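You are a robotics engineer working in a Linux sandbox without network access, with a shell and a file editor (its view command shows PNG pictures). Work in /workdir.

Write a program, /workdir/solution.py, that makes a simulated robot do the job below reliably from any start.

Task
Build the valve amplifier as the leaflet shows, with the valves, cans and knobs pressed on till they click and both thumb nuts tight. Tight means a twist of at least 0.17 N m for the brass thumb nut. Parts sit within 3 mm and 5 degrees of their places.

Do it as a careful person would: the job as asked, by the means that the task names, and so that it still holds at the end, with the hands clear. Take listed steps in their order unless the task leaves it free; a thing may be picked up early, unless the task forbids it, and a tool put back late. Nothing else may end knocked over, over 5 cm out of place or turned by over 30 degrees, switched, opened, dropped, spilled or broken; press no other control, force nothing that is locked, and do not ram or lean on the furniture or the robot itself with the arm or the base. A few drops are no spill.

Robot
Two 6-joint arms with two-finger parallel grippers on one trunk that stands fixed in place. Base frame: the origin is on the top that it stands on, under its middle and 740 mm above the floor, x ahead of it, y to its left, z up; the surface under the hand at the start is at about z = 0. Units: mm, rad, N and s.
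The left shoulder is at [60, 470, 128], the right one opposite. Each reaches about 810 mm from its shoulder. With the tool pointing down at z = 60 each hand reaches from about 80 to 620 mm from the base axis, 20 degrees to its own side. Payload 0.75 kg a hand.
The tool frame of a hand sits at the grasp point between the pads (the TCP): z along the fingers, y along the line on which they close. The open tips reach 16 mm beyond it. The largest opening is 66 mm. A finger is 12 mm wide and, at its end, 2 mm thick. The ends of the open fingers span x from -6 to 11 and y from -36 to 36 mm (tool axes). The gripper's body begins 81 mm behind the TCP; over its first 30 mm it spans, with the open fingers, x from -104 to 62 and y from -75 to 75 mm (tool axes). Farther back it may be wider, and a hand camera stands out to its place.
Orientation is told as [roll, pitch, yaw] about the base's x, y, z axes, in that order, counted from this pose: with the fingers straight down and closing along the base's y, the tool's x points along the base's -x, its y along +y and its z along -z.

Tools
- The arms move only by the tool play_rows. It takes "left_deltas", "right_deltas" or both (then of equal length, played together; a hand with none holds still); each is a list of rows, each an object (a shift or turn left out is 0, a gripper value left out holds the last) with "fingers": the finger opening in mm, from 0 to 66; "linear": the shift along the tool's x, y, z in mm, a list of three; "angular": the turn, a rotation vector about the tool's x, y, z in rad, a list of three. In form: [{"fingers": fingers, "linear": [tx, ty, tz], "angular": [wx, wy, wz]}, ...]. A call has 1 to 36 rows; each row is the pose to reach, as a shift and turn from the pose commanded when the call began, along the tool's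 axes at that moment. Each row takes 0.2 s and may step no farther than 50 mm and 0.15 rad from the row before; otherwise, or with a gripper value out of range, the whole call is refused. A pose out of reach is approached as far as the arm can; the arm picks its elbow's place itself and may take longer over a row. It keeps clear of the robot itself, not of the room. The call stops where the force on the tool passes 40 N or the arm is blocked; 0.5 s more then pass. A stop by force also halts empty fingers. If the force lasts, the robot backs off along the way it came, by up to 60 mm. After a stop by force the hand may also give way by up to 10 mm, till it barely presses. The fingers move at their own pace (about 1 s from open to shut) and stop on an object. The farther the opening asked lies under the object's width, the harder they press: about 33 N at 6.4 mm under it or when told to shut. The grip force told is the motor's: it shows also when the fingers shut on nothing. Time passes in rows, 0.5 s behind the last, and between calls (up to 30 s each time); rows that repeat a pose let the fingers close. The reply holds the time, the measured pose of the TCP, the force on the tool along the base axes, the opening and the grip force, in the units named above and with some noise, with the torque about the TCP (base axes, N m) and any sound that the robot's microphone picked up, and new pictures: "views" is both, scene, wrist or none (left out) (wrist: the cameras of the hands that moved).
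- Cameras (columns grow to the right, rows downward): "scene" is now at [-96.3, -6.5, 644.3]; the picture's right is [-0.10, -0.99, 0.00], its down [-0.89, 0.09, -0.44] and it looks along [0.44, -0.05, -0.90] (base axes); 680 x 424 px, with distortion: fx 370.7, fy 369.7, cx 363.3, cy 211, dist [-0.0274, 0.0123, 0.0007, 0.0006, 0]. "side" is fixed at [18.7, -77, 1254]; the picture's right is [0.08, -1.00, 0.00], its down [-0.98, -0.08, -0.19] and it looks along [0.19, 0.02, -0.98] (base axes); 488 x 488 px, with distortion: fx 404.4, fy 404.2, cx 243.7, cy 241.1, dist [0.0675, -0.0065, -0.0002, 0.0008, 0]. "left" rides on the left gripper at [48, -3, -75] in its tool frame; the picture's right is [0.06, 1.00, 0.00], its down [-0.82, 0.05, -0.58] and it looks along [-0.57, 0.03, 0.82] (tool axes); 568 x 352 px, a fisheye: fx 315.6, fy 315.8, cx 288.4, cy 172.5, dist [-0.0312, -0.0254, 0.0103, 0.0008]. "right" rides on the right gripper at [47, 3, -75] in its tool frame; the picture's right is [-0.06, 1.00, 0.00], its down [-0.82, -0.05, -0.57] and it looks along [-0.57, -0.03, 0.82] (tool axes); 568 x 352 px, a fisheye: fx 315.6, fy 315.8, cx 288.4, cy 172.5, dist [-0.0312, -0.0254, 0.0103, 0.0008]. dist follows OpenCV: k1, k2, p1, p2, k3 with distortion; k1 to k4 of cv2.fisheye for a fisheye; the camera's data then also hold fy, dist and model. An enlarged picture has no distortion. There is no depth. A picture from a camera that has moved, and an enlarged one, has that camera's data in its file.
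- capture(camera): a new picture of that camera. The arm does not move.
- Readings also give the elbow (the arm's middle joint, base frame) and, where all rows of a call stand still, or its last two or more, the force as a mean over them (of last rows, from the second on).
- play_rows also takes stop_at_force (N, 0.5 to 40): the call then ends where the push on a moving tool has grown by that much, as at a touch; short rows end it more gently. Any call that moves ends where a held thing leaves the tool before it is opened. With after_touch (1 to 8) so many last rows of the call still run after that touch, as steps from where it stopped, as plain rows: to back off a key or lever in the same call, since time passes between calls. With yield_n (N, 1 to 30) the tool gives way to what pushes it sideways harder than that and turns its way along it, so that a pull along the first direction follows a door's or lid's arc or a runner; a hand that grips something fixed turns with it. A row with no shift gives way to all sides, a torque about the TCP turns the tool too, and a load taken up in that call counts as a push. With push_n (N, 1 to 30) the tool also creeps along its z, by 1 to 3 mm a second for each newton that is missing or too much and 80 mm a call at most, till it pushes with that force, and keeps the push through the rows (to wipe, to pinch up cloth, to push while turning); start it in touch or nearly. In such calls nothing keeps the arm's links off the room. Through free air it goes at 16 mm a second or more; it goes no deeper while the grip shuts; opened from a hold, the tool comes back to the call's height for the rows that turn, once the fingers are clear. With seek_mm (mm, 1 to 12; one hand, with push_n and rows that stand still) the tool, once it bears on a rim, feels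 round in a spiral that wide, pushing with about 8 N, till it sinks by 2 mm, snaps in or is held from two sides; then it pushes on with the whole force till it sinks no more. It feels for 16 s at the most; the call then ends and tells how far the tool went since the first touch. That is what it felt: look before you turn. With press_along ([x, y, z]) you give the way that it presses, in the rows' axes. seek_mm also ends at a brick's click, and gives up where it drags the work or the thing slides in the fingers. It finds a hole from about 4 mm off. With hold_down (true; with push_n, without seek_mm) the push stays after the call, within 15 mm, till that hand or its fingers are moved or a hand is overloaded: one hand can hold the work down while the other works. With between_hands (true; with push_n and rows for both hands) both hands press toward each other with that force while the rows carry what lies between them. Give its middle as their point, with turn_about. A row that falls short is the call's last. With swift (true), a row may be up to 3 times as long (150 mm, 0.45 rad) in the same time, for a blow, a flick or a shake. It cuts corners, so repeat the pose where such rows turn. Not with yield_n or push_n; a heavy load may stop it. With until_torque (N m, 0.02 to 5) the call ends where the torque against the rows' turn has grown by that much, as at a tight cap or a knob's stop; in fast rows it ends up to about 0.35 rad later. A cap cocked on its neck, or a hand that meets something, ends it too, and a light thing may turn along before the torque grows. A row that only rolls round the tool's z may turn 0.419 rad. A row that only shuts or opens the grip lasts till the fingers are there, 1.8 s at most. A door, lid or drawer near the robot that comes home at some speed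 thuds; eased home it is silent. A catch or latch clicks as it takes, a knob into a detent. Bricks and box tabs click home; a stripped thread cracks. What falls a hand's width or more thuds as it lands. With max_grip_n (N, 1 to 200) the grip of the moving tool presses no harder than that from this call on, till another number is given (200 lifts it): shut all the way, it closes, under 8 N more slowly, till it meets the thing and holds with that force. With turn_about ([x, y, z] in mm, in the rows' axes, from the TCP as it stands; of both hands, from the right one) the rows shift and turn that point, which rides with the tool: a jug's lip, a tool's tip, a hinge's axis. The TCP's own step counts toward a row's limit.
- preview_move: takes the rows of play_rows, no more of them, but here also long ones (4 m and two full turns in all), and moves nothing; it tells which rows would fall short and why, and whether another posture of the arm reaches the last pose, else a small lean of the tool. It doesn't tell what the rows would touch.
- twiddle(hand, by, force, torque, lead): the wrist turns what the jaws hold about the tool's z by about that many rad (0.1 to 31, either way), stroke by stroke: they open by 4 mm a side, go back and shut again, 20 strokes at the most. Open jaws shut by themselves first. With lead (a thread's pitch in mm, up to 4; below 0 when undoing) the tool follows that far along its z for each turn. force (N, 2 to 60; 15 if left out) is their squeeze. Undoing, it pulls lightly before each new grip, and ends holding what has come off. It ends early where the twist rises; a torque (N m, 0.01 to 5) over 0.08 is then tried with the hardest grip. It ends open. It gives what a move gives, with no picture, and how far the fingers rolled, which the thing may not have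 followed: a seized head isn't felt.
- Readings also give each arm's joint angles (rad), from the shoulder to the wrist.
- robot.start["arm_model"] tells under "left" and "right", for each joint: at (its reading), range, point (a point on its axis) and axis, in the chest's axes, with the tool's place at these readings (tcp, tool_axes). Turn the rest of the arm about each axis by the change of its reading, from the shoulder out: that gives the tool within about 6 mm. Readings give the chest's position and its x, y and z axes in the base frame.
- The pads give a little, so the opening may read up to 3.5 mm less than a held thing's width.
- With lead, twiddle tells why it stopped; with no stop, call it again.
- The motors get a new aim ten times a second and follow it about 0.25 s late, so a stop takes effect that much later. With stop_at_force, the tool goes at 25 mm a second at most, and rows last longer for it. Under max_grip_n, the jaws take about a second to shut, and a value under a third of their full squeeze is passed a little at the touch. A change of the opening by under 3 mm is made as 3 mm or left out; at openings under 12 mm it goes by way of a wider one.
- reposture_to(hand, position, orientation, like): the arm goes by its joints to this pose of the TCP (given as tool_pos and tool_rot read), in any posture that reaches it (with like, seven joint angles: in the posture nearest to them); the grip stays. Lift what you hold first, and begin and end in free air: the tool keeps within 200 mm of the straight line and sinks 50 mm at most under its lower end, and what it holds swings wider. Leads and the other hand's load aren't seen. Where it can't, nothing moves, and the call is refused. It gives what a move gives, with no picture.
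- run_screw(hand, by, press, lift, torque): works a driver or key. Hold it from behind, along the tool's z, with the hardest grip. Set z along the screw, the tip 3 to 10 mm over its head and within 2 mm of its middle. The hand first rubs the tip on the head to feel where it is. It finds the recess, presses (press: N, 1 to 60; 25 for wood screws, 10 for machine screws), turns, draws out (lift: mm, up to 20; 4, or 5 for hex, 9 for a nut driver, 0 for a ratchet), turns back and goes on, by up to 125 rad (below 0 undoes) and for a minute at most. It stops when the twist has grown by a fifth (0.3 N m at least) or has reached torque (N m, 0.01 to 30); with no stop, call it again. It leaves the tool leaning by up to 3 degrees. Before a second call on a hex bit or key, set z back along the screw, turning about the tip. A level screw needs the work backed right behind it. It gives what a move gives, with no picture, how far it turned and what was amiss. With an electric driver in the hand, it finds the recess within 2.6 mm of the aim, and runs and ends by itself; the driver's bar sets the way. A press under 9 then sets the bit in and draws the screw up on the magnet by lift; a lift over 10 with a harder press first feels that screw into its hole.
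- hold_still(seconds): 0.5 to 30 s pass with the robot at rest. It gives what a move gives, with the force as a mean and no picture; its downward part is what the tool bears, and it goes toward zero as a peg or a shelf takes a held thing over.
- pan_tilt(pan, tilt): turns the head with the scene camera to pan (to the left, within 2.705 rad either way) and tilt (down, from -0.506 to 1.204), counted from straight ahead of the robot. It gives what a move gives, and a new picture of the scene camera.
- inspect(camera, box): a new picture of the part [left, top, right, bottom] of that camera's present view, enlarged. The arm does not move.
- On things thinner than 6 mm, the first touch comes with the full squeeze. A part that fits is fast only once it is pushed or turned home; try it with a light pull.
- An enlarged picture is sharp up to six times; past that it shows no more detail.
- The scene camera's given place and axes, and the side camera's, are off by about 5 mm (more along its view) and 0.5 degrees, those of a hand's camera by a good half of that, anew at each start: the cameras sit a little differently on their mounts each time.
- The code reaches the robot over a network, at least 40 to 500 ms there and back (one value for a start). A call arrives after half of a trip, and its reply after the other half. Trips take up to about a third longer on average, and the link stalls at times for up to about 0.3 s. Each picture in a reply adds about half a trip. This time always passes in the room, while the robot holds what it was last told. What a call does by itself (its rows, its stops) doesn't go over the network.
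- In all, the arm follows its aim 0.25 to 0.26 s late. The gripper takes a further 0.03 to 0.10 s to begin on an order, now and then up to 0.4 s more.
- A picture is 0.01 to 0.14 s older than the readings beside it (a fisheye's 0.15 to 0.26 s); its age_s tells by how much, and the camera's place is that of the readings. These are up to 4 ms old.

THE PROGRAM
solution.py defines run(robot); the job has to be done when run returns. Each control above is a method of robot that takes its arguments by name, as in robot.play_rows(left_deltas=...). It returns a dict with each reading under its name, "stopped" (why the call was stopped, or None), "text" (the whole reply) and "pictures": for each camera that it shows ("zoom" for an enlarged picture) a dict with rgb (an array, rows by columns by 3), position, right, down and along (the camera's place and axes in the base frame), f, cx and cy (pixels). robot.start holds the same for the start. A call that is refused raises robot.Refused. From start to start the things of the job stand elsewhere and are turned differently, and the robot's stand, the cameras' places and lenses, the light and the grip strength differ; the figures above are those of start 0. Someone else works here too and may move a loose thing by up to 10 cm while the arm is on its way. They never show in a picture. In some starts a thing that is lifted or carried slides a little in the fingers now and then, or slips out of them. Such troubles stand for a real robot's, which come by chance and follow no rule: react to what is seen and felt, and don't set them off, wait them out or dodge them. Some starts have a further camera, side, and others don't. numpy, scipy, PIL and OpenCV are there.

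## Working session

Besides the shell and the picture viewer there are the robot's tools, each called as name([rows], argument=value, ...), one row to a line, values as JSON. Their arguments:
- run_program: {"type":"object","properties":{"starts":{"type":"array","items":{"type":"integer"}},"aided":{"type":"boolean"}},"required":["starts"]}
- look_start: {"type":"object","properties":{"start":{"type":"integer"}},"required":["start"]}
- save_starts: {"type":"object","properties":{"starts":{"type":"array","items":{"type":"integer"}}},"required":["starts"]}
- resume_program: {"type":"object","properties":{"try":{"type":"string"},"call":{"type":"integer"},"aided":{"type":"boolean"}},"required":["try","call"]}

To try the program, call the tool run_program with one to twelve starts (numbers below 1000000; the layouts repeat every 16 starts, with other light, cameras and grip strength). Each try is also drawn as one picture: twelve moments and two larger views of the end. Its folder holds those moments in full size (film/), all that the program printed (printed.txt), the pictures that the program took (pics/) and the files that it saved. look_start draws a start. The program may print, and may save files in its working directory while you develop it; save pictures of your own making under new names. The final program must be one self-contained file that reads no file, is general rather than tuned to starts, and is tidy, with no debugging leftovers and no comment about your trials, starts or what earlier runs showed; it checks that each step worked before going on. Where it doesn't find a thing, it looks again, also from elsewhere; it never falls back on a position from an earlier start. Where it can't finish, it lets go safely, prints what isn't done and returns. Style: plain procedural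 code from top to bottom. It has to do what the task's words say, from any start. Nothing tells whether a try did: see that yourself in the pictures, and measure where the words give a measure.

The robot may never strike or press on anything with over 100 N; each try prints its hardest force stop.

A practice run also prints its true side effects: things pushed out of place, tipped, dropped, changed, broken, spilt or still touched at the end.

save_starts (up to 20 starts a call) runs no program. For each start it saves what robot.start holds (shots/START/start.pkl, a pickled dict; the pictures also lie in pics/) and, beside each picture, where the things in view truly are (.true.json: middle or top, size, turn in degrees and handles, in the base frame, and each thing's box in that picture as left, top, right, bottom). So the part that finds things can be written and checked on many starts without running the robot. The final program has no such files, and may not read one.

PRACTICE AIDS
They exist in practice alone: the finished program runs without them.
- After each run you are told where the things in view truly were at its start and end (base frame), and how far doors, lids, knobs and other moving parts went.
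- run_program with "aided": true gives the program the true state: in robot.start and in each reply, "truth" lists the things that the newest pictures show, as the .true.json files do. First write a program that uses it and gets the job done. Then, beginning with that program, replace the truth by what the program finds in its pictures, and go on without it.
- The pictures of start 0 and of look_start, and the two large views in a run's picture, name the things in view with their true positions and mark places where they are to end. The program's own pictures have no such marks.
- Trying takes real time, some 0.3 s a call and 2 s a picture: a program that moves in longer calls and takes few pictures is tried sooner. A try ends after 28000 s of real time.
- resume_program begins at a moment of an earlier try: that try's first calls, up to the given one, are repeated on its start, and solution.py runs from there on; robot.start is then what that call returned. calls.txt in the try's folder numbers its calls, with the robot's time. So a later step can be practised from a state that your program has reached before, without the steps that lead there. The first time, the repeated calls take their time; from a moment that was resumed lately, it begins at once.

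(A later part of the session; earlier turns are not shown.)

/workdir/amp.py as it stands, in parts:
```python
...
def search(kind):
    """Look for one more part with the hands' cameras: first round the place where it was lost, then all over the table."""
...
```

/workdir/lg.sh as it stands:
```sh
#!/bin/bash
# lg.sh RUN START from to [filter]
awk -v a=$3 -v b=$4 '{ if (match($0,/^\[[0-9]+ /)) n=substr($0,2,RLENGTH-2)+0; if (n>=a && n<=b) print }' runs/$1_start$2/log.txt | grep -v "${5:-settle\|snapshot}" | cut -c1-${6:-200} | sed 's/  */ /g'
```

```bash
cd /workdir && python3 - <<'E'
import glob,re,numpy as np,collections
st=collections.defaultdict(list)
for d in sorted(glob.glob('runs/02[89]_*')):
    L=open(d+'/log.txt').read().split('\n'); kind=None
    for i,l in enumerate(L):
        if '=====' in l: kind=' '.join(l.split()[4:])
        if 'lowered' in l:
            ps=[]
            for m in L[i+1:i+6]:
                if 'pushed' not in m: break
                ps.append(np.array(re.search(r'\] \[([-\d. ]+)\]',m).group(1).split(),float))
            fail='does not go' in L[i+1+len(ps)]
            st[kind].append(len(ps)>1 or fail)
            if len(ps)>1 or fail:
                s=np.array(re.search(r'settle \w+ \[(.*?)\]',L[i-1]).group(1).split(),float)
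                print(d[5:],l[:11],kind,'settled',s[:2].round(1),'|',*[p.round(1) for p in ps],'FAIL' if fail else '')
print({k:(sum(v),len(v)) for k,v in st.items()})
E
```

```text
028_start0 [1500 3263s input valve settled [-1.2  0.6] | [-0.6  0.2 12.6] [0.3 2.5 0.9] 
028_start0 [1693 3734s guard spacer settled [ 0.7 -0.3] | [-0.6  0.4 46.3] [ 0.6 -0.1 -0.7] 
028_start2 [962 2169s] guard spacer settled [-0.6  0.7] | [ 0.6 -0.2 38.2] [ 1.3 -0.4 -1. ] 
028_start2 [1002 2279s guard spacer settled [-0.8  0.3] | [-0.4 -0.3 35.5] [ 0.7  0.3 -0. ] 
028_start2 [1341 3060s knob settled [-1.4  1. ] | [ 0.  -0.7 11.1] [ 0.4 -0.3  1.2] 
028_start3 [329 658s]  rectifier valve settled [0.2 0.5] | [ 0.9 -1.6 12.4] [ 2.1 -1.  11.8] [-1.1 -2.2 11.7] [ 6.6 -9.6  0.5] FAIL
028_start3 [1106 2302s guard spacer settled [-1.3  0.4] | [ 0.   0.8 35. ] [-0.  -0.2 -1. ] 
028_start3 [1145 2397s valve guard settled [-1.6 -1.1] | [-0.7 -0.4  3.5] [-0.6 -0.2 -0.6] 
028_start3 [1255 2606s thumb nut settled [-0.6 -0.8] | [-0.7  1.7 12.2] [-0.4 -1.8  4.4] 
028_start3 [1494 3145s knob settled [-0.2 -0.4] | [-0.8  0.7  7.2] [-0.3 -0.2  2.1] 
028_start5 [230 519s]  output transformer settled [3.8 0.6] | [-3.   4.1 37. ] [-3.4  6.2 36.6] FAIL
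028_start5 [753 1610s] power valve settled [1.1 0.8] | [ 2.1 -0.8 20.2] [ 1.9 -1.5 17. ] [ 3.  -1.  16.7] [ 5.1  1.2 13.6] FAIL
028_start5 [1510 3323s guard spacer settled [-0.2  0.2] | [-0.9  0.7 36.7] [-1.2  2.1 -1.1] 
028_start5 [1549 3431s guard spacer settled [-0.8  0.9] | [-0.3  0.2 33.8] [-0.8  0.6 -0.5] 
028_start6 [512 966s]  capacitor can settled [-1.2  0.5] | [ 2.9 -1.8 12.2] [ 0.9 -1.5 -0.8] 
028_start6 [1912 3676s guard spacer settled [ 0.6 -0.4] | [ 0.2  1.2 34.1] [ 0.5  1.2 -1.3] 
028_start6 [2286 4417s knob settled [-0.5  0.2] | [-0.3 -0.8 11.3] [ 0.3 -0.4  1.9] 
028_start6 [2332 4482s knob settled [ 1.3 -0.4] | [ 2.  -0.4 12.4] [0.6 0.7 4.5] 
028_start7 [984 2172s] guard spacer settled [-0.1 -0.1] | [-1.3 -0.4 55.7] [-1.8  0.4  0.2] 
029_start11 [124 280s]  output transformer settled [-0.8 -0.6] | [ 1.7 -1.8  8. ] [-1.9 -0.1 -0.1] 
029_start11 [223 522s]  rectifier valve settled [-0.1  0.7] | [-1.1 -0.8 12.8] [ 0.4 -2.7 11.4] [-1.4  2.2 10.8] [-1.9 -7.   0.2] FAIL
029_start11 [594 1371s] input valve settled [0.2 0.3] | [ 2.4 -1.7 12. ] [ 8.2 -6.2  1.5] FAIL
029_start11 [793 1838s] guard spacer settled [ 4.6 -0.1] | [ 4.  -6.4 67.5] FAIL
029_start11 [846 1956s] guard spacer settled [1.2 0. ] | [ 0.5 -0.  41.3] [ 1.1 -0.6 -0.5] 
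029_start8 [762 1519s] guard spacer settled [-0.6  0.2] | [-0.5  0.1 33.9] [-0.3 -0.2 -1.6] 
029_start9 [89 180s] l output transformer settled [0.5 0.5] | [ 0.1 -2.9  8.3] [-1.4  1.8  0.6] 
029_start9 [398 945s]  rectifier valve settled [ 1.4 -0.6] | [ 7.   1.1 11.6] FAIL
029_start9 [851 1895s] valve shield settled [ 0.8 -0.1] | [ 2.8 -4.  13.7] [ 0.3 -0.8 -0.3] 
029_start9 [889 1973s] valve shield settled [ 0.1 -1. ] | [ 2.9  3.4 11.8] [ 1.4  1.3 -2.5] 
029_start9 [966 2120s] guard spacer settled [0.1 0.2] | [-1.4 -1.4 55.9] [-0.9 -2.2  0.4] 
{'output transformer': (3, 27), 'rectifier valve': (3, 13), 'capacitor can': (1, 19), 'power valve': (1, 26), 'input valve': (2, 20), 'valve shield': (2, 18), 'guard spacer': (12, 19), 'valve guard': (1, 6), 'thumb nut': (1, 10), 'knob': (4, 10)}
```

```bash
cd /workdir && ./lg.sh 028 3 320 350 "snapshot\|travel\|turn\|PRINT" 150; echo; ./lg.sh 029 11 216 243 "snapshot\|travel\|turn\|PRINT" 150; echo; ./lg.sh 029 11 594 608 "snapshot\|travel\|turn\|PRINT" 150; grep -h "^333 \|^334 " runs/028_start3/acts.txt | sed 's/.*stop=//' | cut -c1-500;  grep -h "^225 \|^227 \|^596 " runs/029_start11/acts.txt | sed 's/.*stop=//' | cut -c1-500
```

```text
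[322 644s] held right [0.37 0.54] [-0.22 0.4 3.71 0. 0.02 -0. ] [0.37, 0.46, 0.29, 0.23, 0.44]
[325 649s] held right [0.4 0.53] [ 0.81 -0.34 -0.49 0. -0. 0. ] [0.47, 0.47, 0.47, 0.47, 0.46]
[326 653s] settle right [-0.53 0.82 -1.76] [-1.74 -6.92 5.42 -0.48 -5.4 6.7 ]
[327 655s] settle right [0.26 1.03 2.99] [-2.09 3. 5.04 2.77 -0.23 -2.9 ]
[328 657s] settle right [0.16 0.52 0.2 ] [-2.49 4.17 -6.19 5. 9.72 -1.33]
[329 658s] lowered [ 2.97 -1.31 15.23] stopped in row 2 ( [-3.5, -4.1, -3.3]
[330 661s] pushed [] [ 0.89 -1.57 12.35] None [-3.0, -3.0, 1.8] 29.20 0
[331 678s] pushed ['seek_mm'] [ 2.07 -0.97 11.84] None [-3.7, -4.4, 11.1] 29.20 0
[332 683s] pushed ['rolls'] [-1.07 -2.25 11.67] None [-3.2, -3.5, 6.6] 29.20 0
[333 691s] pushed ['seek_mm'] [ 6.6 -9.59 0.52] stopped in row 8 ( [-2.3, -1.0, -1.9] 29.20 0
[335 695s] TROUBLE the rectifier valve does not go into its seat 
[339 698s] held right [0.4 0.48] [-2.44 0.32 -0.65 0. 0.15 -0. ] [0.22, 0.44, 0.33, 0.44, 0.31]
[342 702s] held right [0.42 0.5 ] [ 0.07 -0.21 0.36 0. 0. 0. ] [0.46, 0.46, 0.46, 0.46, 0.46]
[343 706s] settle right [-0.38 -0.42 0.03] [ 1.62 1.19 -1.33 -4.32 -0.86 -3.76]
[344 707s] lowered [-0.31 0.63 0.67] None [-0.1, 0.6, 9.4]
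[345 710s] pushed [] [-0.37 0.69 0.57] None [-0.3, 1.1, 10.1] 29.20 0
[346 712s] pressed 18 7.90 0 None
[347 715s] pressed 25 17.20 1 None

[218 508s] held right [0.4 0.5] [-0.24 0.52 -0.75 -0. -0. 0. ] [0.45, 0.45, 0.45, 0.45, 0.39]
[219 514s] settle right [ 0.55 -1.8 -2.32] [ 0.83 1.31 -9.95 5.76 5.42 -1.79]
[220 516s] settle right [0.14 0.81 0.47] [-1.7 -5.33 10.4 2.17 -7.95 -2.06]
[221 518s] settle right [ 0.53 -1.79 0.77] [ 2.35 5.67 -6.84 1.98 2.79 1.96]
[222 520s] settle right [-0.06 0.71 -1.54] [ 0.65 -3.69 1.01 -4.16 0.96 0.42]
[223 522s] lowered [ 1.85 -0.75 15.08] stopped in row 2 ( [-3.9, -4.5, -1.8]
[224 524s] pushed [] [-1.07 -0.76 12.85] None [-1.7, -2.8, 2.8] 29.00 0
[225 542s] pushed ['seek_mm'] [ 0.4 -2.71 11.35] None [-4.7, -4.2, 4.6] 29.00 0
[226 548s] pushed ['rolls'] [-1.42 2.15 10.75] None [-0.1, -0.1, 6.4] 29.00 0
[227 554s] pushed ['seek_mm'] [-1.94 -6.99 0.22] stopped in row 8 ( [2.7, 3.0, 8.2] 29.00 0
[229 558s] TROUBLE the rectifier valve does not go into its seat 
[233 561s] held right [0.42 0.49] [-3.38 -0.22 -1.16 0.01 0.24 -0. ] [0.23, 0.45, 0.45, 0.38, 0.31]
[236 567s] held right [0.43 0.5 ] [-0.08 0.36 0.63 0. 0. -0. ] [0.47, 0.47, 0.47, 0.47, 0.47]
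[237 573s] settle right [-0.49 1.77 2.8 ] [-4.98 2.89 3.56 5.66 1.26 2.49]
[238 575s] settle right [-0.58 -0.13 1.02] [-2.05 4.69 -4.83 3.25 3.06 -8.75]
[239 577s] settle right [-0.38 -0.24 -0.57] [-0.78 0.39 -2.69 1.05 0.68 0.84]
[240 579s] settle right [ 0.41 0.57 -0.37] [ 0.75 -7.94 12.17 -2.06 -10.33 4.15]
[241 581s] lowered [0.15 0.52 1.05] stopped in row 3 ( [-0.8, -3.4, -1.4]
[242 584s] pushed [] [-0.79 0.64 0.84] None [-2.9, -2.6, 5.9] 29.00 0
[243 586s] pressed 20 14.00 0 [-1.7, -1.0, 14.4] [380.34 -84.32 134. ]

[594 1371s] lowered [ 3.98 -0.89 13.82] stopped in row 2 ( [-2.8, -4.3, -1.8]
[595 1373s] pushed [] [ 2.42 -1.66 12.01] None [-1.5, -2.2, 7.9] 26.70 0
[596 1387s] pushed ['seek_mm'] [ 8.16 -6.24 1.47] stopped in row 8 ( [-0.1, -1.1, -1.1] 26.70 0
[598 1391s] TROUBLE the input valve does not go into its seat 
[602 1394s] held right [0.52 0.55] [-5.82 0.22 0.39 0. 0.37 -0. ] [0.19, 0.53, 0.54, 0.4, 0.54]
[605 1403s] held right [0.52 0.33] [ 0.48 -0.59 -1.13 0. 0.01 -0. ] [0.43, 0.42, 0.43, 0.35, 0.43]
[606 1410s] settle right [ 0.2 -0.21 0.3 ] [ 2.26 -0.09 2.11 -5.74 -2.76 2.33]
[607 1412s] lowered [-0.7 0.61 1.31] None [-1.2, -0.1, 10.2]
[608 1414s] pushed [] [-0.79 0.64 1.31] None [-0.5, -1.0, 8.5] 26.70 0
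stopped in row 8 (right hand): it sank and bears again, or is held from two the right tool went since the first touch: [-9.5, 3.5, -11.3]
None 
None the right tool went since the first touch: [-2.0, -0.1, -1.4]
stopped in row 8 (right hand): it sank and bears again, or is held from two the right tool went since the first touch: [-7.9, 5.2, -10.4]
stopped in row 8 (right hand): it sank and bears again, or is held from two the right tool went since the first touch: [-7.1, 1.9, -10.7]
```

```bash
cd /workdir && ls && wc -l src/*.py && cat src/10_head.py src/20_geometry.py src/30_arm.py
```

```text
__pycache__
amp.py
ba.py
build.py
data
dev.py
dv.py
ed.py
exp.py
g1.py
g2.py
g3.py
g4.py
g5.py
g6.py
g7.py
g8.py
g9.py
lay.py
lg.sh
mk.py
mkres.py
mont.py
mos.py
old
pans.py
pics
rep.sh
runs
sh.py
shots
solution.py
src
src_v4
start0
t1.py
t10.py
t11.py
t12.py
t13.py
t14.py
t15.py
t2.py
t3.py
t4.py
t5.py
t6.py
t7.py
t8.py
t9.py
v
vis.py
   31 src/10_head.py
   83 src/20_geometry.py
  200 src/30_arm.py
   92 src/40_camera.py
  105 src/44_shapes.py
  150 src/46_fit.py
  173 src/48_world.py
  157 src/50_calibrate.py
  293 src/55_find.py
  361 src/60_pick.py
  199 src/70_seat.py
   88 src/90_run.py
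 1932 total
"""Builds the valve amplifier with two soft arms.

The cameras and both arms are first calibrated against the dots on the chassis. Then each part
is found, picked, measured in the hand, put in its place and checked, in the leaflet's order.

Lengths are in mm and angles in rad. A pose is a 4 x 4 matrix. A part's own frame has its origin
in the middle of its lower end and z pointing up along it.
"""
import contextlib
import itertools
from types import SimpleNamespace as Record

import cv2
import numpy as np
from scipy import ndimage
from scipy.optimize import least_squares
from scipy.spatial import cKDTree
from scipy.spatial.transform import Rotation

# All that the program has found out so far; run() fills it.
S = Record()


class Trouble(Exception):
    """An attempt that did not work; the text says why."""


class Hopeless(Trouble):
    """A trouble that trying again will not mend."""


# ---------------------------------------------------------------- geometry

X, Y, Z = range(3)


def shift(x=0.0, y=0.0, z=0.0):
    offset = np.stack(np.broadcast_arrays(x, y, z), -1)
    pose = np.tile(np.eye(4), offset.shape[:-1] + (1, 1))
    pose[..., :3, 3] = offset
    return pose


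def turn(axis, angle):
    i, j = (axis + 1) % 3, (axis + 2) % 3
    pose = np.tile(np.eye(4), np.shape(angle) + (1, 1))
    pose[..., i, i] = pose[..., j, j] = np.cos(angle)
    pose[..., j, i] = np.sin(angle)
    pose[..., i, j] = -np.sin(angle)
    return pose


def frame(axes, origin):
    pose = np.eye(4)
    pose[:3, :3], pose[:3, 3] = axes, origin
    return pose


def from_vector(v):
    """The pose for a shift (first three numbers) and a rotation vector (last three)."""
    return frame(cv2.Rodrigues(np.array(v[3:], float))[0], v[:3])


def to_vector(pose):
    return np.concatenate([pose[..., :3, 3], Rotation.from_matrix(pose[..., :3, :3]).as_rotvec()], -1)


def inverse(pose):
    return np.linalg.inv(pose)


def apply(pose, points):
    """Points given in the frame of a pose (or of several), in the outer frame."""
    points = np.asarray(points, float)
    origin = pose[..., :3, 3] if points.ndim == 1 else pose[..., None, :3, 3]
    return points @ np.swapaxes(pose[..., :3, :3], -1, -2) + origin


def length(v):
    return np.linalg.norm(v, axis=-1)


def unit(v):
    return v / np.maximum(length(v), 1e-9)[..., None]


def wrap(angle):
    return (angle + np.pi) % (2 * np.pi) - np.pi


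def heading(v):
    return np.arctan2(v[..., 1], v[..., 0])


def circle(radius, z, angles):
    return np.stack(np.broadcast_arrays(radius * np.cos(angles), radius * np.sin(angles), z), -1)


def around(count):
    return np.arange(count) * 2 * np.pi / count


def grid(low, high, step, z=0.0):
    steps = np.broadcast_to(step, 2)
    x, y = np.meshgrid(*(np.arange(a, b + 1e-6, s) for a, b, s in zip(low, high, steps)), indexing="ij")
    return np.stack([x, y, np.full(x.shape, float(z))], -1)


def between(a, b, shares):
    """Poses on the straight way from a to b."""
    step = to_vector(inverse(a) @ b)
    return np.array([a @ from_vector(step * share) for share in shares])


# ---------------------------------------------------------------- the arms

LEFT, RIGHT = "left", "right"
SHOULDER = {LEFT: (60, 470, 128), RIGHT: (60, -470, 128)}
UPPER_ARM, CRANK, FOREARM, WRIST_TO_TCP = 305.94, 0.1974, 300.0, 199.8
LOWEST = np.array([-2.6, -1.5, 0.42, -2.3, 0.3, -2.98])  # clear of the stops and of singular postures
HIGHEST = np.array([2.6, 1.17, 2.95, 2.3, 2.14, 2.98])
PARKED = np.array([0.0, -0.6, 1.85, 0.0, 1.85, 0.0])
DOWN = turn(Y, np.pi)
# Friction leaves each joint short of its aim. It lags by USUAL_LAG when it goes the way of the
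# sign of DEAD_BAND, as it does on the way down, and by DEAD_BAND less when it goes the other way.
DEAD_BAND = np.array([0.007, 0.028, 0.013, 0.01, -0.01, 0.008])
USUAL_LAG = np.array([0.0035, -0.002, 0.001, 0.005, -0.005, 0.004])
RUN_UP = np.array([0.008, 0.022, 0.012, 0.01, -0.01, 0.008])
STIFFNESS = np.array([135, 280, 390, 65, 105, 5]) * 1000.0  # N mm for each rad of lag


def links(hand, q):
    """The frames of the elbow, the wrist and the tool for these joint angles."""
    elbow = shift(*SHOULDER[hand]) @ turn(Z, q[..., 0]) @ turn(Y, q[..., 1] + CRANK) @ shift(z=UPPER_ARM)
    wrist = elbow @ turn(Y, q[..., 2] - CRANK) @ shift(z=FOREARM)
    tool = wrist @ turn(Z, q[..., 3]) @ turn(Y, q[..., 4]) @ turn(Z, q[..., 5]) @ shift(z=WRIST_TO_TCP)
    return elbow, wrist, tool


def solve_joints(hand, pose):
    """Joint angles for a tool pose, elbow up; NaN where it is too far."""
    centre = pose[..., :3, 3] - WRIST_TO_TCP * pose[..., :3, 2] - SHOULDER[hand]
    far = length(centre)
    with np.errstate(invalid="ignore"):
        bend = np.arccos((far ** 2 - UPPER_ARM ** 2 - FOREARM ** 2) / (2 * UPPER_ARM * FOREARM))
    lean = np.arccos(centre[..., 2] / far) - np.arctan2(FOREARM * np.sin(bend), UPPER_ARM + FOREARM * np.cos(bend))
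    rest = turn(Y, -lean - bend) @ turn(Z, -heading(centre)) @ pose
    return np.stack([heading(centre), lean - CRANK, bend + CRANK, np.arctan2(rest[..., 1, 2], rest[..., 0, 2]),
                     np.arccos(np.clip(rest[..., 2, 2], -1, 1)), np.arctan2(rest[..., 2, 1], -rest[..., 2, 0])], -1)


def tool_pose(hand, motors):
    """Where the tool truly is at these motor readings."""
    arm = S.arms[hand]
    return arm.base @ links(hand, motors + arm.offsets)[2]


def motors_for(hand, pose):
    arm = S.arms[hand]
    return wrap(solve_joints(hand, inverse(arm.base) @ pose) - arm.offsets)


def joint_room(motors):
    """How far the nearest joint is from its limit; below zero where the pose is out of reach."""
    return np.nan_to_num(np.minimum(motors - LOWEST, HIGHEST - motors).min(-1), nan=-1.0)


def other_than(hand):
    return RIGHT if hand == LEFT else LEFT


def read_pose(hand):
    axes = Rotation.from_euler("xyz", S.now[hand + "_tool_rot"]).as_matrix()
    return frame(axes @ DOWN[:3, :3], S.now[hand + "_tool_pos"])


def motors_now(hand):
    return solve_joints(hand, read_pose(hand))


def tool_now(hand):
    return tool_pose(hand, motors_now(hand))


def opening(hand):
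    return S.now[hand + "_gripper_width"]


def act(name, **arguments):
    """One call to the robot; keeps its readings."""
    try:
        reply = getattr(S.robot, name)(**arguments)
    except S.robot.Refused as refusal:
        raise Trouble(f"the robot refused a call: {refusal}") from None
    if "left_tool_pos" in reply:
        S.now = reply
    S.clicks += any(sound in line for line in reply["text"].splitlines() if line.startswith("heard") for sound in ("snap", "click"))
    return reply


def rows_to(hand, aims):
    return [{"linear": v[:3].tolist(), "angular": v[3:].tolist()} for v in to_vector(inverse(S.arms[hand].aim) @ aims)]


def play(hand, aims, fingers=None, **options):
    """One call of rows; aims are poses as the motors read them. Tells whether all were played."""
    arm, rows = S.arms[hand], rows_to(hand, aims)
    if fingers is not None:
        rows[0]["fingers"] = float(fingers)
    reply = act("play_rows", **{hand + "_deltas": rows}, **options)
    arm.aim = aims[-1]
    played = not reply["stopped"] and "out of reach" not in reply["text"]
    if not played or "push_n" in options:
        lose_aim(hand)
    if arm.held and "left the tool" in str(reply["stopped"]):
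        lose_hold(hand)
    return played


def lose_hold(hand):
    held, S.arms[hand].held = S.arms[hand].held, None
    S.lost_at = (tool_now(hand) @ held.pose)[:3, 3]
    raise Trouble(f"the {held.kind.name} slipped out of the {hand} hand")


def lose_aim(hand):
    """After a stop or a push the commanded pose is only known to be near the measured one."""
    arm = S.arms[hand]
    arm.goal, arm.backwards, arm.aim_known = motors_now(hand), np.zeros(6), False
    arm.aim = links(hand, arm.goal + arm.lag)[2]


def reset_aim(hand):
    """In free air, command a known pose again. Where the robot refuses, the estimate has to do for the next move."""
    arm = S.arms[hand]
    if not arm.aim_known:
        lose_aim(hand)
        angles = Rotation.from_matrix((arm.aim @ DOWN)[:3, :3]).as_euler("xyz")
        with contextlib.suppress(Trouble):
            act("reposture_to", hand=hand, position=arm.aim[:3, 3].tolist(), orientation=angles.tolist(),
                like=list(S.now[hand + "_joint angles"]))
            arm.aim_known = True


def follow(hand, waypoints, step=45.0, **options):
    """Go by the joints through these motor angles, about `step` mm a row, making up for friction."""
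    arm = S.arms[hand]
    aims, last = [], solve_joints(hand, arm.aim)
    for goal in waypoints:
        arm.backwards = np.where(abs(goal - arm.goal) > 2e-4, (goal - arm.goal) * DEAD_BAND < 0, arm.backwards)
        ends = np.array([arm.goal, goal]) + arm.lag - DEAD_BAND * arm.backwards
        fine = links(hand, np.linspace(*ends, 13))[2]
        moves = to_vector(inverse(fine[:-1]) @ fine[1:])
        count = int(12 * max(length(moves[:, :3]).max() / step, length(moves[:, 3:]).max() / 0.135)) + 1
        rows = np.linspace(*ends, count + 1)[1:]
        jump = to_vector(inverse(links(hand, last)[2]) @ links(hand, rows[0])[2])
        if length(jump[:3]) > 49 or length(jump[3:]) > 0.145:
            aims.append((last + rows[0]) / 2)
        aims += list(rows)
        arm.goal, last = goal, rows[-1]
    poses = links(hand, np.array(aims))[2]
    return all(play(hand, poses[first:first + 36], **options) for first in range(0, len(poses), 36))


def set_fingers(hand, width, **options):
    return play(hand, S.arms[hand].aim[None], fingers=width, **options)


def tool_goal(hand):
    return tool_pose(hand, S.arms[hand].goal)


def slide(hand, end, step=12.0, **options):
    """Move the tool in a straight line to a pose."""
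    way = to_vector(inverse(tool_goal(hand)) @ end)
    count = int(max(length(way[:3]) / step, length(way[3:]) / 0.1)) + 1
    motors = motors_for(hand, between(tool_goal(hand), end, np.linspace(0, 1, count + 1)[1:]))
    if joint_room(motors).min() < -0.12:
        raise Trouble("a straight move is out of reach")
    return follow(hand, [*motors, motors[-1]], **options)


def learn_lag(hand):
    arm = S.arms[hand]
    arm.lag = np.clip(arm.lag + 0.8 * (arm.goal - motors_now(hand)), USUAL_LAG - 0.02, USUAL_LAG + 0.02)


def settle(hand, pose, within=0.6):
    """Bring the tool exactly to a pose in free air, learning how far each joint lags."""
    goal = motors_for(hand, pose)
    if joint_room(goal) < -0.1:
        raise Trouble("the place is out of reach")
    reset_aim(hand)
    for _ in range(4):
        if not follow(hand, goal - np.outer((1, 1, 0.5, 0.15, 0, 0), RUN_UP)) or length(S.now[hand + "_contact_force"]) > 22:
            raise Trouble("the hand met something on its way")
        note("   settle", hand, tool_now(hand)[:3, 3] - pose[:3, 3], 1000 * (goal - motors_now(hand)))  # dev
        learn_lag(hand)
        if length(tool_now(hand)[:3, 3] - pose[:3, 3]) < within:
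            break


def reach_in(hand, pose):
    """Slide the open fingers on to a pose, stopping at a touch. Tells whether they got there."""
    for _ in range(3):
        free = slide(hand, pose, stop_at_force=12)
        miss = to_vector(inverse(pose) @ tool_now(hand))[:3]
        note("reached", miss, free)  # dev
        if not free or length(miss) < 3:
            break
        learn_lag(hand)
    return miss[2] > -4.5
```

```bash
cd /workdir && cat src/40_camera.py src/44_shapes.py src/46_fit.py
```

```text
# ---------------------------------------------------------------- cameras

SCENE = "scene"
WORK_AREA = [(20, -480, 0), (20, 380, 0), (720, -600, 60), (720, 420, 60), (150, -560, 60), (150, 420, 60)]


def given_pose(picture):
    u, _, v = np.linalg.svd(np.column_stack([picture["right"], picture["down"], picture["along"]]))
    return frame(u @ v, picture["position"])


def camera_pose(camera, given=None):
    """The true pose of a camera: now, or when it was said to be at `given`."""
    if camera == SCENE:
        return S.scene_pose
    arm = S.arms[camera]
    motors = motors_now(camera) if given is None else solve_joints(camera, given @ inverse(arm.given_mount))
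    return tool_pose(camera, motors) @ arm.mount


def raw_pixels(camera, rays):
    """Where rays in a camera's frame fall in its plain, distorted picture."""
    lens = S.robot.start["pictures"][camera]
    off_axis = np.maximum(length(rays[:, :2]), 1e-9)
    angle = np.arctan2(off_axis, rays[:, 2])
    radius = angle if lens.get("model") == "fisheye" else np.tan(np.minimum(angle, 1.05))
    radius = radius * (1 + lens["dist"][0] * radius ** 2 + lens["dist"][1] * radius ** 4)
    return rays[:, :2] * (lens["f"] * radius / off_axis)[:, None] + (lens["cx"], lens["cy"])


def box_round(camera, points):
    """The part of a camera's picture that holds these points."""
    pixels = raw_pixels(camera, apply(inverse(camera_pose(camera)), points))
    size = S.robot.start["pictures"][camera]["rgb"].shape[1::-1]
    return np.clip(pixels.min(0), 0, size), np.clip(pixels.max(0), 0, size)


def enlarge(camera, low, high):
    if (high - low).min() < 8:
        raise Trouble(f"the place is out of the {camera} camera's view")
    box = [int(v) for v in (*np.floor(low), *np.ceil(high))]
    picture = act("inspect", camera=camera, box=box)["pictures"]["zoom"]
    given = given_pose(picture)
    return Record(camera=camera, rgb=picture["rgb"], f=picture["f"], centre=np.array([picture["cx"], picture["cy"]]),
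                  given=given, pose=camera_pose(camera, given), hidden_by=hand_hulls(camera))


def look(camera, points):
    """An enlarged picture that shows these points."""
    return enlarge(camera, *box_round(camera, np.asarray(points, float)))


def panorama(points, tiles=3, f=1000.0):
    """One sharp picture from the scene camera, put together from enlarged ones."""
    low, high = box_round(SCENE, np.asarray(points, float))
    size = (high - low) / tiles
    parts = [enlarge(SCENE, np.maximum(low + size * cell - 2, low), np.minimum(low + size * np.add(cell, 1) + 2, high))
             for cell in np.ndindex(tiles, tiles)]
    corners = np.array([(np.array([(0, 0), p.rgb.shape[1::-1]]) - p.centre) * f / p.f for p in parts]).reshape(-1, 2)
    centre = -np.floor(corners.min(0))
    width, height = np.ceil(corners.max(0) + centre).astype(int)
    rgb = np.zeros((height, width, 3), np.uint8)
    for part in parts:
        scale = f / part.f
        matrix = np.column_stack([scale * np.eye(2), centre - scale * part.centre])
        warped = cv2.warpAffine(part.rgb, matrix, (width, height))
        shown = cv2.warpAffine(np.uint8(part.rgb.any(-1)), matrix, (width, height), flags=cv2.INTER_NEAREST)
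        inside = cv2.erode(shown, np.ones((3, 3))) > 0
        rgb[inside] = warped[inside]
    return Record(camera=SCENE, rgb=rgb, f=f, centre=centre, pose=S.scene_pose, hidden_by=[])


def project(view, points, pose=None):
    local = apply(inverse(view.pose if pose is None else pose), points)
    return view.f * local[..., :2] / np.maximum(local[..., 2:], 1.0) + view.centre


def on_level(view, pixels, z):
    """The points at height z that these pixels show."""
    flat = (np.asarray(pixels, float) - view.centre) / view.f
    rays = np.concatenate([flat, np.ones_like(flat[..., :1])], -1) @ view.pose[:3, :3].T
    return view.pose[:3, 3] + rays * ((z - view.pose[2, 3]) / np.minimum(rays[..., 2:], -1e-3))


def pixels_per_mm(view, point):
    return view.f / max(apply(inverse(view.pose), point)[2], 1.0)


def cube(centre, half):
    return np.asarray(centre, float) + np.multiply(half, 2 * np.array(list(np.ndindex(2, 2, 2))) - 1)


# ---------------------------------------------------------------- what the parts look like

ANY, RED, YELLOW, BLUE, BLACK, COPPER, BRASS, GREY, PAPER, DARK = range(10)
# Each colour's log(red / green), log(blue / green) and log(brightness) against the chassis's
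# plate: the middles, then the spreads.
COLOURS = {RED: ((0.9, 0.06, -1.0), (0.4, 0.2, 0.9)), YELLOW: ((0.12, -1.15, -0.6), (0.15, 0.55, 0.9)),
           BLUE: ((-0.38, 0.75, -0.85), (0.28, 0.33, 0.9)), BLACK: ((-0.06, 0.12, -1.7), (0.25, 0.25, 0.75)),
           COPPER: ((0.42, -0.27, -0.85), (0.2, 0.2, 0.9)), BRASS: ((0.21, -0.92, -1.0), (0.13, 0.35, 1.3)),
           GREY: ((-0.07, 0.15, -0.4), (0.13, 0.13, 1.2)), PAPER: ((0, 0.05, 0.05), (0.12, 0.2, 0.35)),
           DARK: ((0.2, -0.2, -2.2), (1.5, 1.5, 1.0))}
UP, UNDER = (0, 0, 1), (0, 0, -1)


def piece(points, colour=ANY, weight=1.0, facing=None, solid=False):
    """A convex piece of a thing. A flat one shows only from the side that it is facing."""
    return Record(points=np.asarray(points, float), colour=colour, weight=weight, facing=facing, solid=solid)


def disc(radius, z, x=0.0, y=0.0):
    return circle(radius, z, around(32)) + (x, y, 0)


def drum(radius, low, high, rounding=0.0):
    bends = np.linspace(0, np.pi / 2, 5 if rounding else 1)
    return np.concatenate([disc(radius, low)] + [disc(radius - rounding * (1 - np.cos(a)), high - rounding * (1 - np.sin(a)))
                                                 for a in bends])


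def rounded_block(half, rounding):
    ball = unit(np.array([p for p in np.ndindex(3, 3, 3) if p != (1, 1, 1)]) - 1.0)
    return (cube((0, 0, half[2]), np.subtract(half, rounding))[:, None] + rounding * ball).reshape(-1, 3)


def part_kind(name, shape, half, height, mark, sign, grip, width=None, plugs_in=False, most_tilt=np.pi):
    """At the point `mark` a part shows its `sign`: a colour, or rings of these radii.
    For fitting it is held from above at the height `grip`, where it is `width` wide."""
    return Record(name=name, shape=shape, half=np.broadcast_to(half, 2), is_round=np.isscalar(half), height=height,
                  mark=np.array(mark, float), sign=sign, grip=grip, width=width or 2 * np.min(half), plugs_in=plugs_in,
                  most_tilt=most_tilt, corners=np.concatenate([part.points for part in shape]))


def plug():
    return [piece(drum(9.3, 2, 13), ANY, 0.4), piece(drum(4, 0, 13), ANY, 0.4)]


def valve(name, colour, radius, height):
    glass = radius - 0.9
    dome = np.concatenate([disc((glass - 2.2) * np.cos(a), height - 8.7 + 4.8 * np.sin(a)) for a in np.linspace(-1.3, 1.3, 7)])
    shape = [piece(drum(radius, 13, 31.5, 0.8), colour, 1.6, solid=True), piece(drum(glass, 31.5, height, 7.5), ANY, 0.5),
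             piece(disc(radius, 13), colour, 0.5, UNDER), piece(disc(radius - 0.5, 31.5), ANY, 0.5, UP), piece(dome, ANY, 0.5, solid=True),
             *(piece(disc(glass - 0.7, z), ANY, 0.4, solid=True) for z in (36, height - 15.5))] + plug()
    return part_kind(name, shape, radius, height, (0, 0, 22), colour, height - 12, 2 * glass, plugs_in=True)


def tube(radius, bore, low, high, colour, inside):
    return [piece(drum(radius, low, high), colour), piece(disc(radius, high), colour, 1.0, UP),
            piece(disc(bore, high), inside, 1.0 + 4 / bore, UP), piece(disc(bore, 0), inside, 1.0, UNDER)]


RECTIFIER = valve("rectifier valve", BLACK, 16, 99)
POWER_VALVE = valve("power valve", RED, 15.5, 89)
INPUT_VALVE = valve("input valve", YELLOW, 14.5, 69)
CAN = part_kind("capacitor can", [piece(drum(15, 13, 71, 1.5), BLUE, solid=True), piece(disc(12, 71), GREY, 0.7, UP)] + plug(),
                15, 71, (0, 0, 38), BLUE, 59, plugs_in=True)
SHIELD = part_kind("valve shield", tube(20, 17.7, 0, 66, COPPER, ANY), 20, 66, (0, 0, 22), COPPER, 60, most_tilt=np.pi / 2)
SPACER = part_kind("guard spacer", tube(10, 2.9, 0, 52, GREY, DARK), 10, 52, (0, 0, 52), (2.9, 10), 48, most_tilt=np.pi / 2)
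NUT = part_kind("thumb nut", [piece(drum(12.2, 5, 14, 0.6), BRASS), piece(disc(11.7, 14), BRASS, 0.7, UP), piece(disc(2.75, 14), ANY, 2.0, UP)],
                12.2, 14, (0, 0, 12), BRASS, 19)
KNOB = part_kind("knob", [piece(drum(13.7, 0, 18, 1.0), BLACK), piece(disc(12.2, 18), GREY, 1.0, UP)], 13.7, 18, (0, 0, 18), (12.2,), 19)
TRANSFORMER = part_kind(
    "output transformer",
    [piece(rounded_block((26, 23, 25), 4), BLACK), piece(cube((0, 0, 50), (26, 10, 0)), GREY, 1.0, UP),
     *(piece(cube((side * 26, 0, 35), (0, 10, 15)), GREY, 0.7, (side, 0, 0)) for side in (-1, 1))],
    (26, 23), 50, (0, 0, 15), BLACK, 42)
GUARD = part_kind(
    "valve guard",
    [piece(cube((0, 0, 5), (156, 28, 0)), GREY, 0.6, UP),
     *(piece(disc(radius, 5, side * x), ANY, 1.0, UP) for radius, x in ((21.4, 30), (17.9, 88), (3, 143)) for side in (-1, 1))],
    (156, 28), 5, (30, 0, 5), (21.4,), 8, most_tilt=0.3)
KINDS = (TRANSFORMER, RECTIFIER, CAN, POWER_VALVE, INPUT_VALVE, SHIELD, SPACER, GUARD, NUT, KNOB)
LEAFLET_HALF, LEAFLET_SLANT, LEAFLET_LEAN = 214, 292, 0.61
GUARD_REST_Z = 16.0

# The chassis's frame lies on the table under its middle, x along it and y towards its back.
CHASSIS_HALF = (172, 100)
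PLATE_Z, SOCKET_Z, STUD_TOP, SHAFT_TOP = 45.0, 59.5, 114.0, 58.0
FRONT_ROW, BACK_ROW = -8, 62
SOCKETS = np.array([(x, FRONT_ROW, SOCKET_Z) for x in (-88, -30, 30, 88)] + [(x, BACK_ROW, SOCKET_Z) for x in (-52, 0, 52)])
PIN_HOLES = np.concatenate([socket + circle(8.73, 0, around(8)) for socket in SOCKETS])
DIAL_DOTS = np.concatenate([circle(18.77, PLATE_Z, np.radians(np.linspace(-45, 225, 11))) + (x, -71.1, 0)
                            for x in (-49.4, 49.4)])
DOTS = np.concatenate([PIN_HOLES, DIAL_DOTS])


def pair(kind, x, y, z):
    return [(kind, shift(side * x, y, z)) for side in (-1, 1)]


# The leaflet's steps in their order: each part's kind and its seat on the chassis.
STEPS = (pair(TRANSFORMER, 119, 61, PLATE_Z) + [(RECTIFIER, shift(0, BACK_ROW, 46.5))] + pair(CAN, 52, BACK_ROW, 46.5)
         + pair(POWER_VALVE, 88, FRONT_ROW, 46.5) + pair(INPUT_VALVE, 30, FRONT_ROW, 46.5) + pair(SHIELD, 30, FRONT_ROW, PLATE_Z)
         + pair(SPACER, 143, FRONT_ROW, PLATE_Z) + [(GUARD, shift(0, FRONT_ROW, 97))] + pair(NUT, 143, FRONT_ROW, 102)
         + pair(KNOB, 50, -72, 47.5))


# ---------------------------------------------------------------- fitting shapes to pictures

DIRECTIONS = 12


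def tint_of(rgb):
    red, green, blue = np.log(np.moveaxis(rgb, -1, 0) + np.float32(0.04))
    return np.stack([red - green, blue - green, (red + green + blue) / 3], -1)


def patch(view, points, detail):
    """The part of a view round these points, at most `detail` pixels a mm, as edge and colour maps."""
    pixels = project(view, points)
    size = view.rgb.shape[1::-1]
    low, high = np.clip(pixels.min(0), 0, size).astype(int), np.clip(pixels.max(0) + 1, 0, size).astype(int)
    scale = pixels_per_mm(view, np.mean(points, 0))
    shrink = min(1.0, detail / scale)
    if (high - low).min() * shrink < 8:
        return None
    crop = view.rgb[low[1]:high[1], low[0]:high[0]]
    rgb = cv2.resize(np.float32(crop / S.white[view.camera]), None, fx=shrink, fy=shrink, interpolation=cv2.INTER_AREA)
    smooth = cv2.GaussianBlur(rgb, (0, 0), 0.9)
    down, across = np.gradient(smooth, axis=(0, 1))
    xx, xy, yy = (across * across).sum(-1), (across * down).sum(-1), (down * down).sum(-1)
    slopes = np.array([np.sqrt(abs(xx * c * c + 2 * xy * c * s + yy * s * s))
                       for c, s, _ in circle(1, 0, around(DIRECTIONS) / 2).astype(np.float32)])
    edges = np.maximum(slopes - np.roll(slopes, DIRECTIONS // 2, 0) - 0.004, 0)
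    edges *= cv2.erode(np.uint8(rgb.any(-1)), np.ones((7, 7)))
    return Record(camera=view.camera, pose=view.pose, f=view.f * shrink, centre=(view.centre - low + 0.5) * shrink - 0.5,
                  scale=scale * shrink, edges=edges / (edges + 0.012), hidden_by=view.hidden_by, tint=tint_of(smooth))


def likeness(tint, colour):
    """From 0 to 1: how well these tints match a colour."""
    if colour == ANY:
        return np.ones(tint.shape[:-1], np.float32)
    middle, spread = np.float32(COLOURS[colour])
    return 1 / (1 + (((tint - middle) / spread) ** 2).sum(-1) ** 2)


def hull_of(pixels):
    return cv2.convexHull(np.float32(pixels), returnPoints=False)[:, 0]


def silhouette(view, points):
    pixels = project(view, points)
    return pixels[hull_of(pixels)]


def within(pixels, corners, margin=0.0):
    """Which pixels lie inside a convex hull by more than the margin."""
    along = unit(np.roll(corners, -1, 0) - corners)
    inward = along[:, ::-1] * (-1, 1)
    return (pixels @ inward.T - (corners * inward).sum(1)).min(1) > margin


def outline(view, pieces, pose, spacing=2.5):
    """Points on the edges that a thing shows, with each one's inward direction in the picture."""
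    eye = apply(inverse(pose), view.pose[:3, 3])
    shown = []
    for part in pieces:
        middle = part.points.mean(0)
        if part.facing is None or unit(eye - middle) @ part.facing > 0.12:
            pixels = project(view, apply(pose, part.points))
            ring = hull_of(pixels)
            shown.append((part, length(eye - middle), part.points[ring], pixels[ring]))
    covers = [(-1, silhouette(view, points)) for points in view.hidden_by]
    covers += [(far, pixels) for part, far, _, pixels in shown if part.solid]
    rows = []
    for part, far, corners, pixels in shown:
        sides = np.roll(pixels, -1, 0) - pixels
        marks = np.append(0, length(sides).cumsum())
        count = int(marks[-1] * far / view.f / spacing) + 4
        at = (np.arange(count) + 0.5) * marks[-1] / count
        side = np.searchsorted(marks, at) - 1
        share = ((at - marks[side]) / np.diff(marks)[side])[:, None]
        points = corners[side] + share * (np.roll(corners, -1, 0) - corners)[side]
        seen = project(view, apply(pose, points))
        clear = ((seen > 2) & (seen < np.array(view.tint.shape[1::-1]) - 3)).all(1)
        for nearer, cover in covers:
            if nearer < far:
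                clear &= ~within(seen, cover, -1.0)
        rows.append(np.column_stack([points, unit(sides[side])[:, ::-1] * (-1, 1), np.full(count, part.colour),
                                     np.full(count, part.weight)])[clear])
    rows = np.concatenate(rows)
    return Record(points=rows[:, :3], inward=rows[:, 3:5], colours=rows[:, 5].astype(int), weights=rows[:, 6],
                  direction=np.round(heading(rows[:, 3:5]) * DIRECTIONS / np.pi).astype(int) % DIRECTIONS)


def inset(view):
    """How many pixels inside an edge its colour is read."""
    return 1.6 + 0.3 * view.scale


def nearest_pixel(image, pixels):
    height, width = image.shape[:2]
    return np.clip((pixels[..., 1] + 0.5).astype(int), 0, height - 1), np.clip((pixels[..., 0] + 0.5).astype(int), 0, width - 1)


def rough_scores(view, pieces, pose, shifts):
    """How well a pose fits a picture after each of many shifts, give or take a millimetre or two."""
    if not hasattr(view, "wide_edges"):
        view.wide_edges = np.array([cv2.blur(cv2.dilate(e, np.ones((3, 3))), (3, 3)) for e in view.edges])
        view.likeness = np.array([likeness(view.tint, colour) for colour in range(len(COLOURS) + 1)])
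    line = outline(view, pieces, pose, 4.0)
    back = inverse(view.pose)
    local = np.float32(apply(back @ pose, line.points)) + np.float32(shifts @ back[:3, :3].T)[:, None]
    pixels = local[..., :2] * (np.float32(view.f) / np.maximum(local[..., 2:], 1)) + np.float32(view.centre)
    edge = view.wide_edges[(line.direction, *nearest_pixel(view.tint, pixels))]
    colour = view.likeness[(line.colours, *nearest_pixel(view.tint, pixels + np.float32((inset(view) + 1) * line.inward)))]
    return (edge * (0.2 + 0.8 * colour)) @ line.weights / (line.weights.sum() + 3)


def edge_offsets(view, line, pose, reach):
    """For each outline point: how far inward the matching edge lies, and how sure that is."""
    steps = np.arange(-int(3 * reach) - 2, int(3 * reach) + 3)
    pixels = project(view, apply(pose, line.points))[:, None] + steps[:, None] * line.inward[:, None]
    layers = np.broadcast_to(line.direction[:, None], pixels.shape[:2])
    edge = ndimage.map_coordinates(view.edges, [layers, pixels[..., 1], pixels[..., 0]], order=1)
    before, here, after = edge[:, :-2], edge[:, 1:-1], edge[:, 2:]
    offsets = steps[1:-1] + np.clip(0.5 * (after - before) / np.maximum(2 * here - before - after, 1e-6), -0.5, 0.5)
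    sure = here * (here > before) * (here >= after) * np.exp(-0.5 * (offsets / reach) ** 2)
    tint = view.tint[nearest_pixel(view.tint, pixels[:, 1:-1] + inset(view) * line.inward[:, None])]
    for colour in np.unique(line.colours):
        sure[line.colours == colour] *= 0.2 + 0.8 * likeness(tint[line.colours == colour], colour)
    return (sure ** 2 * offsets).sum(1) / ((sure ** 2).sum(1) + 1e-9), sure.max(1, initial=0)


def refine(views, pieces, start, pivot, doubt, reaches=(2.0, 1.5, 1.0, 0.7, 0.5, 0.3, 0.3)):
    """Fit a pose to the edges in these patches. Gives it with a score from 0 to 1 for each patch.

    `doubt` tells how far the pose may be off: a shift and a turn in the frame `pivot`."""
    change, pose, local = np.zeros(6), start, inverse(pivot) @ start
    for reach in reaches:
        nudged = pivot @ np.array([from_vector(change + d) for d in np.diag([1e-3] * 6)]) @ local
        normal, pull, scores = np.diag(np.power(doubt, -2.0)), -change * np.power(doubt, -2.0), []
        for view in views:
            line = outline(view, pieces, pose)
            spread = max(reach * view.scale, 0.9)
            offsets, sure = edge_offsets(view, line, pose, spread)
            moves = project(view, apply(nudged, line.points)) - project(view, apply(pose, line.points))
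            slopes = (moves * line.inward).sum(-1) / 1e-3
            weights = sure * line.weights / spread ** 2
            normal, pull = normal + (slopes * weights) @ slopes.T, pull + slopes @ (weights * offsets)
            scores.append(sure @ line.weights / (line.weights.sum() + 5))
        change = change + np.linalg.solve(normal, pull)
        pose = pivot @ from_vector(change) @ local
    return pose, np.array(scores)
```

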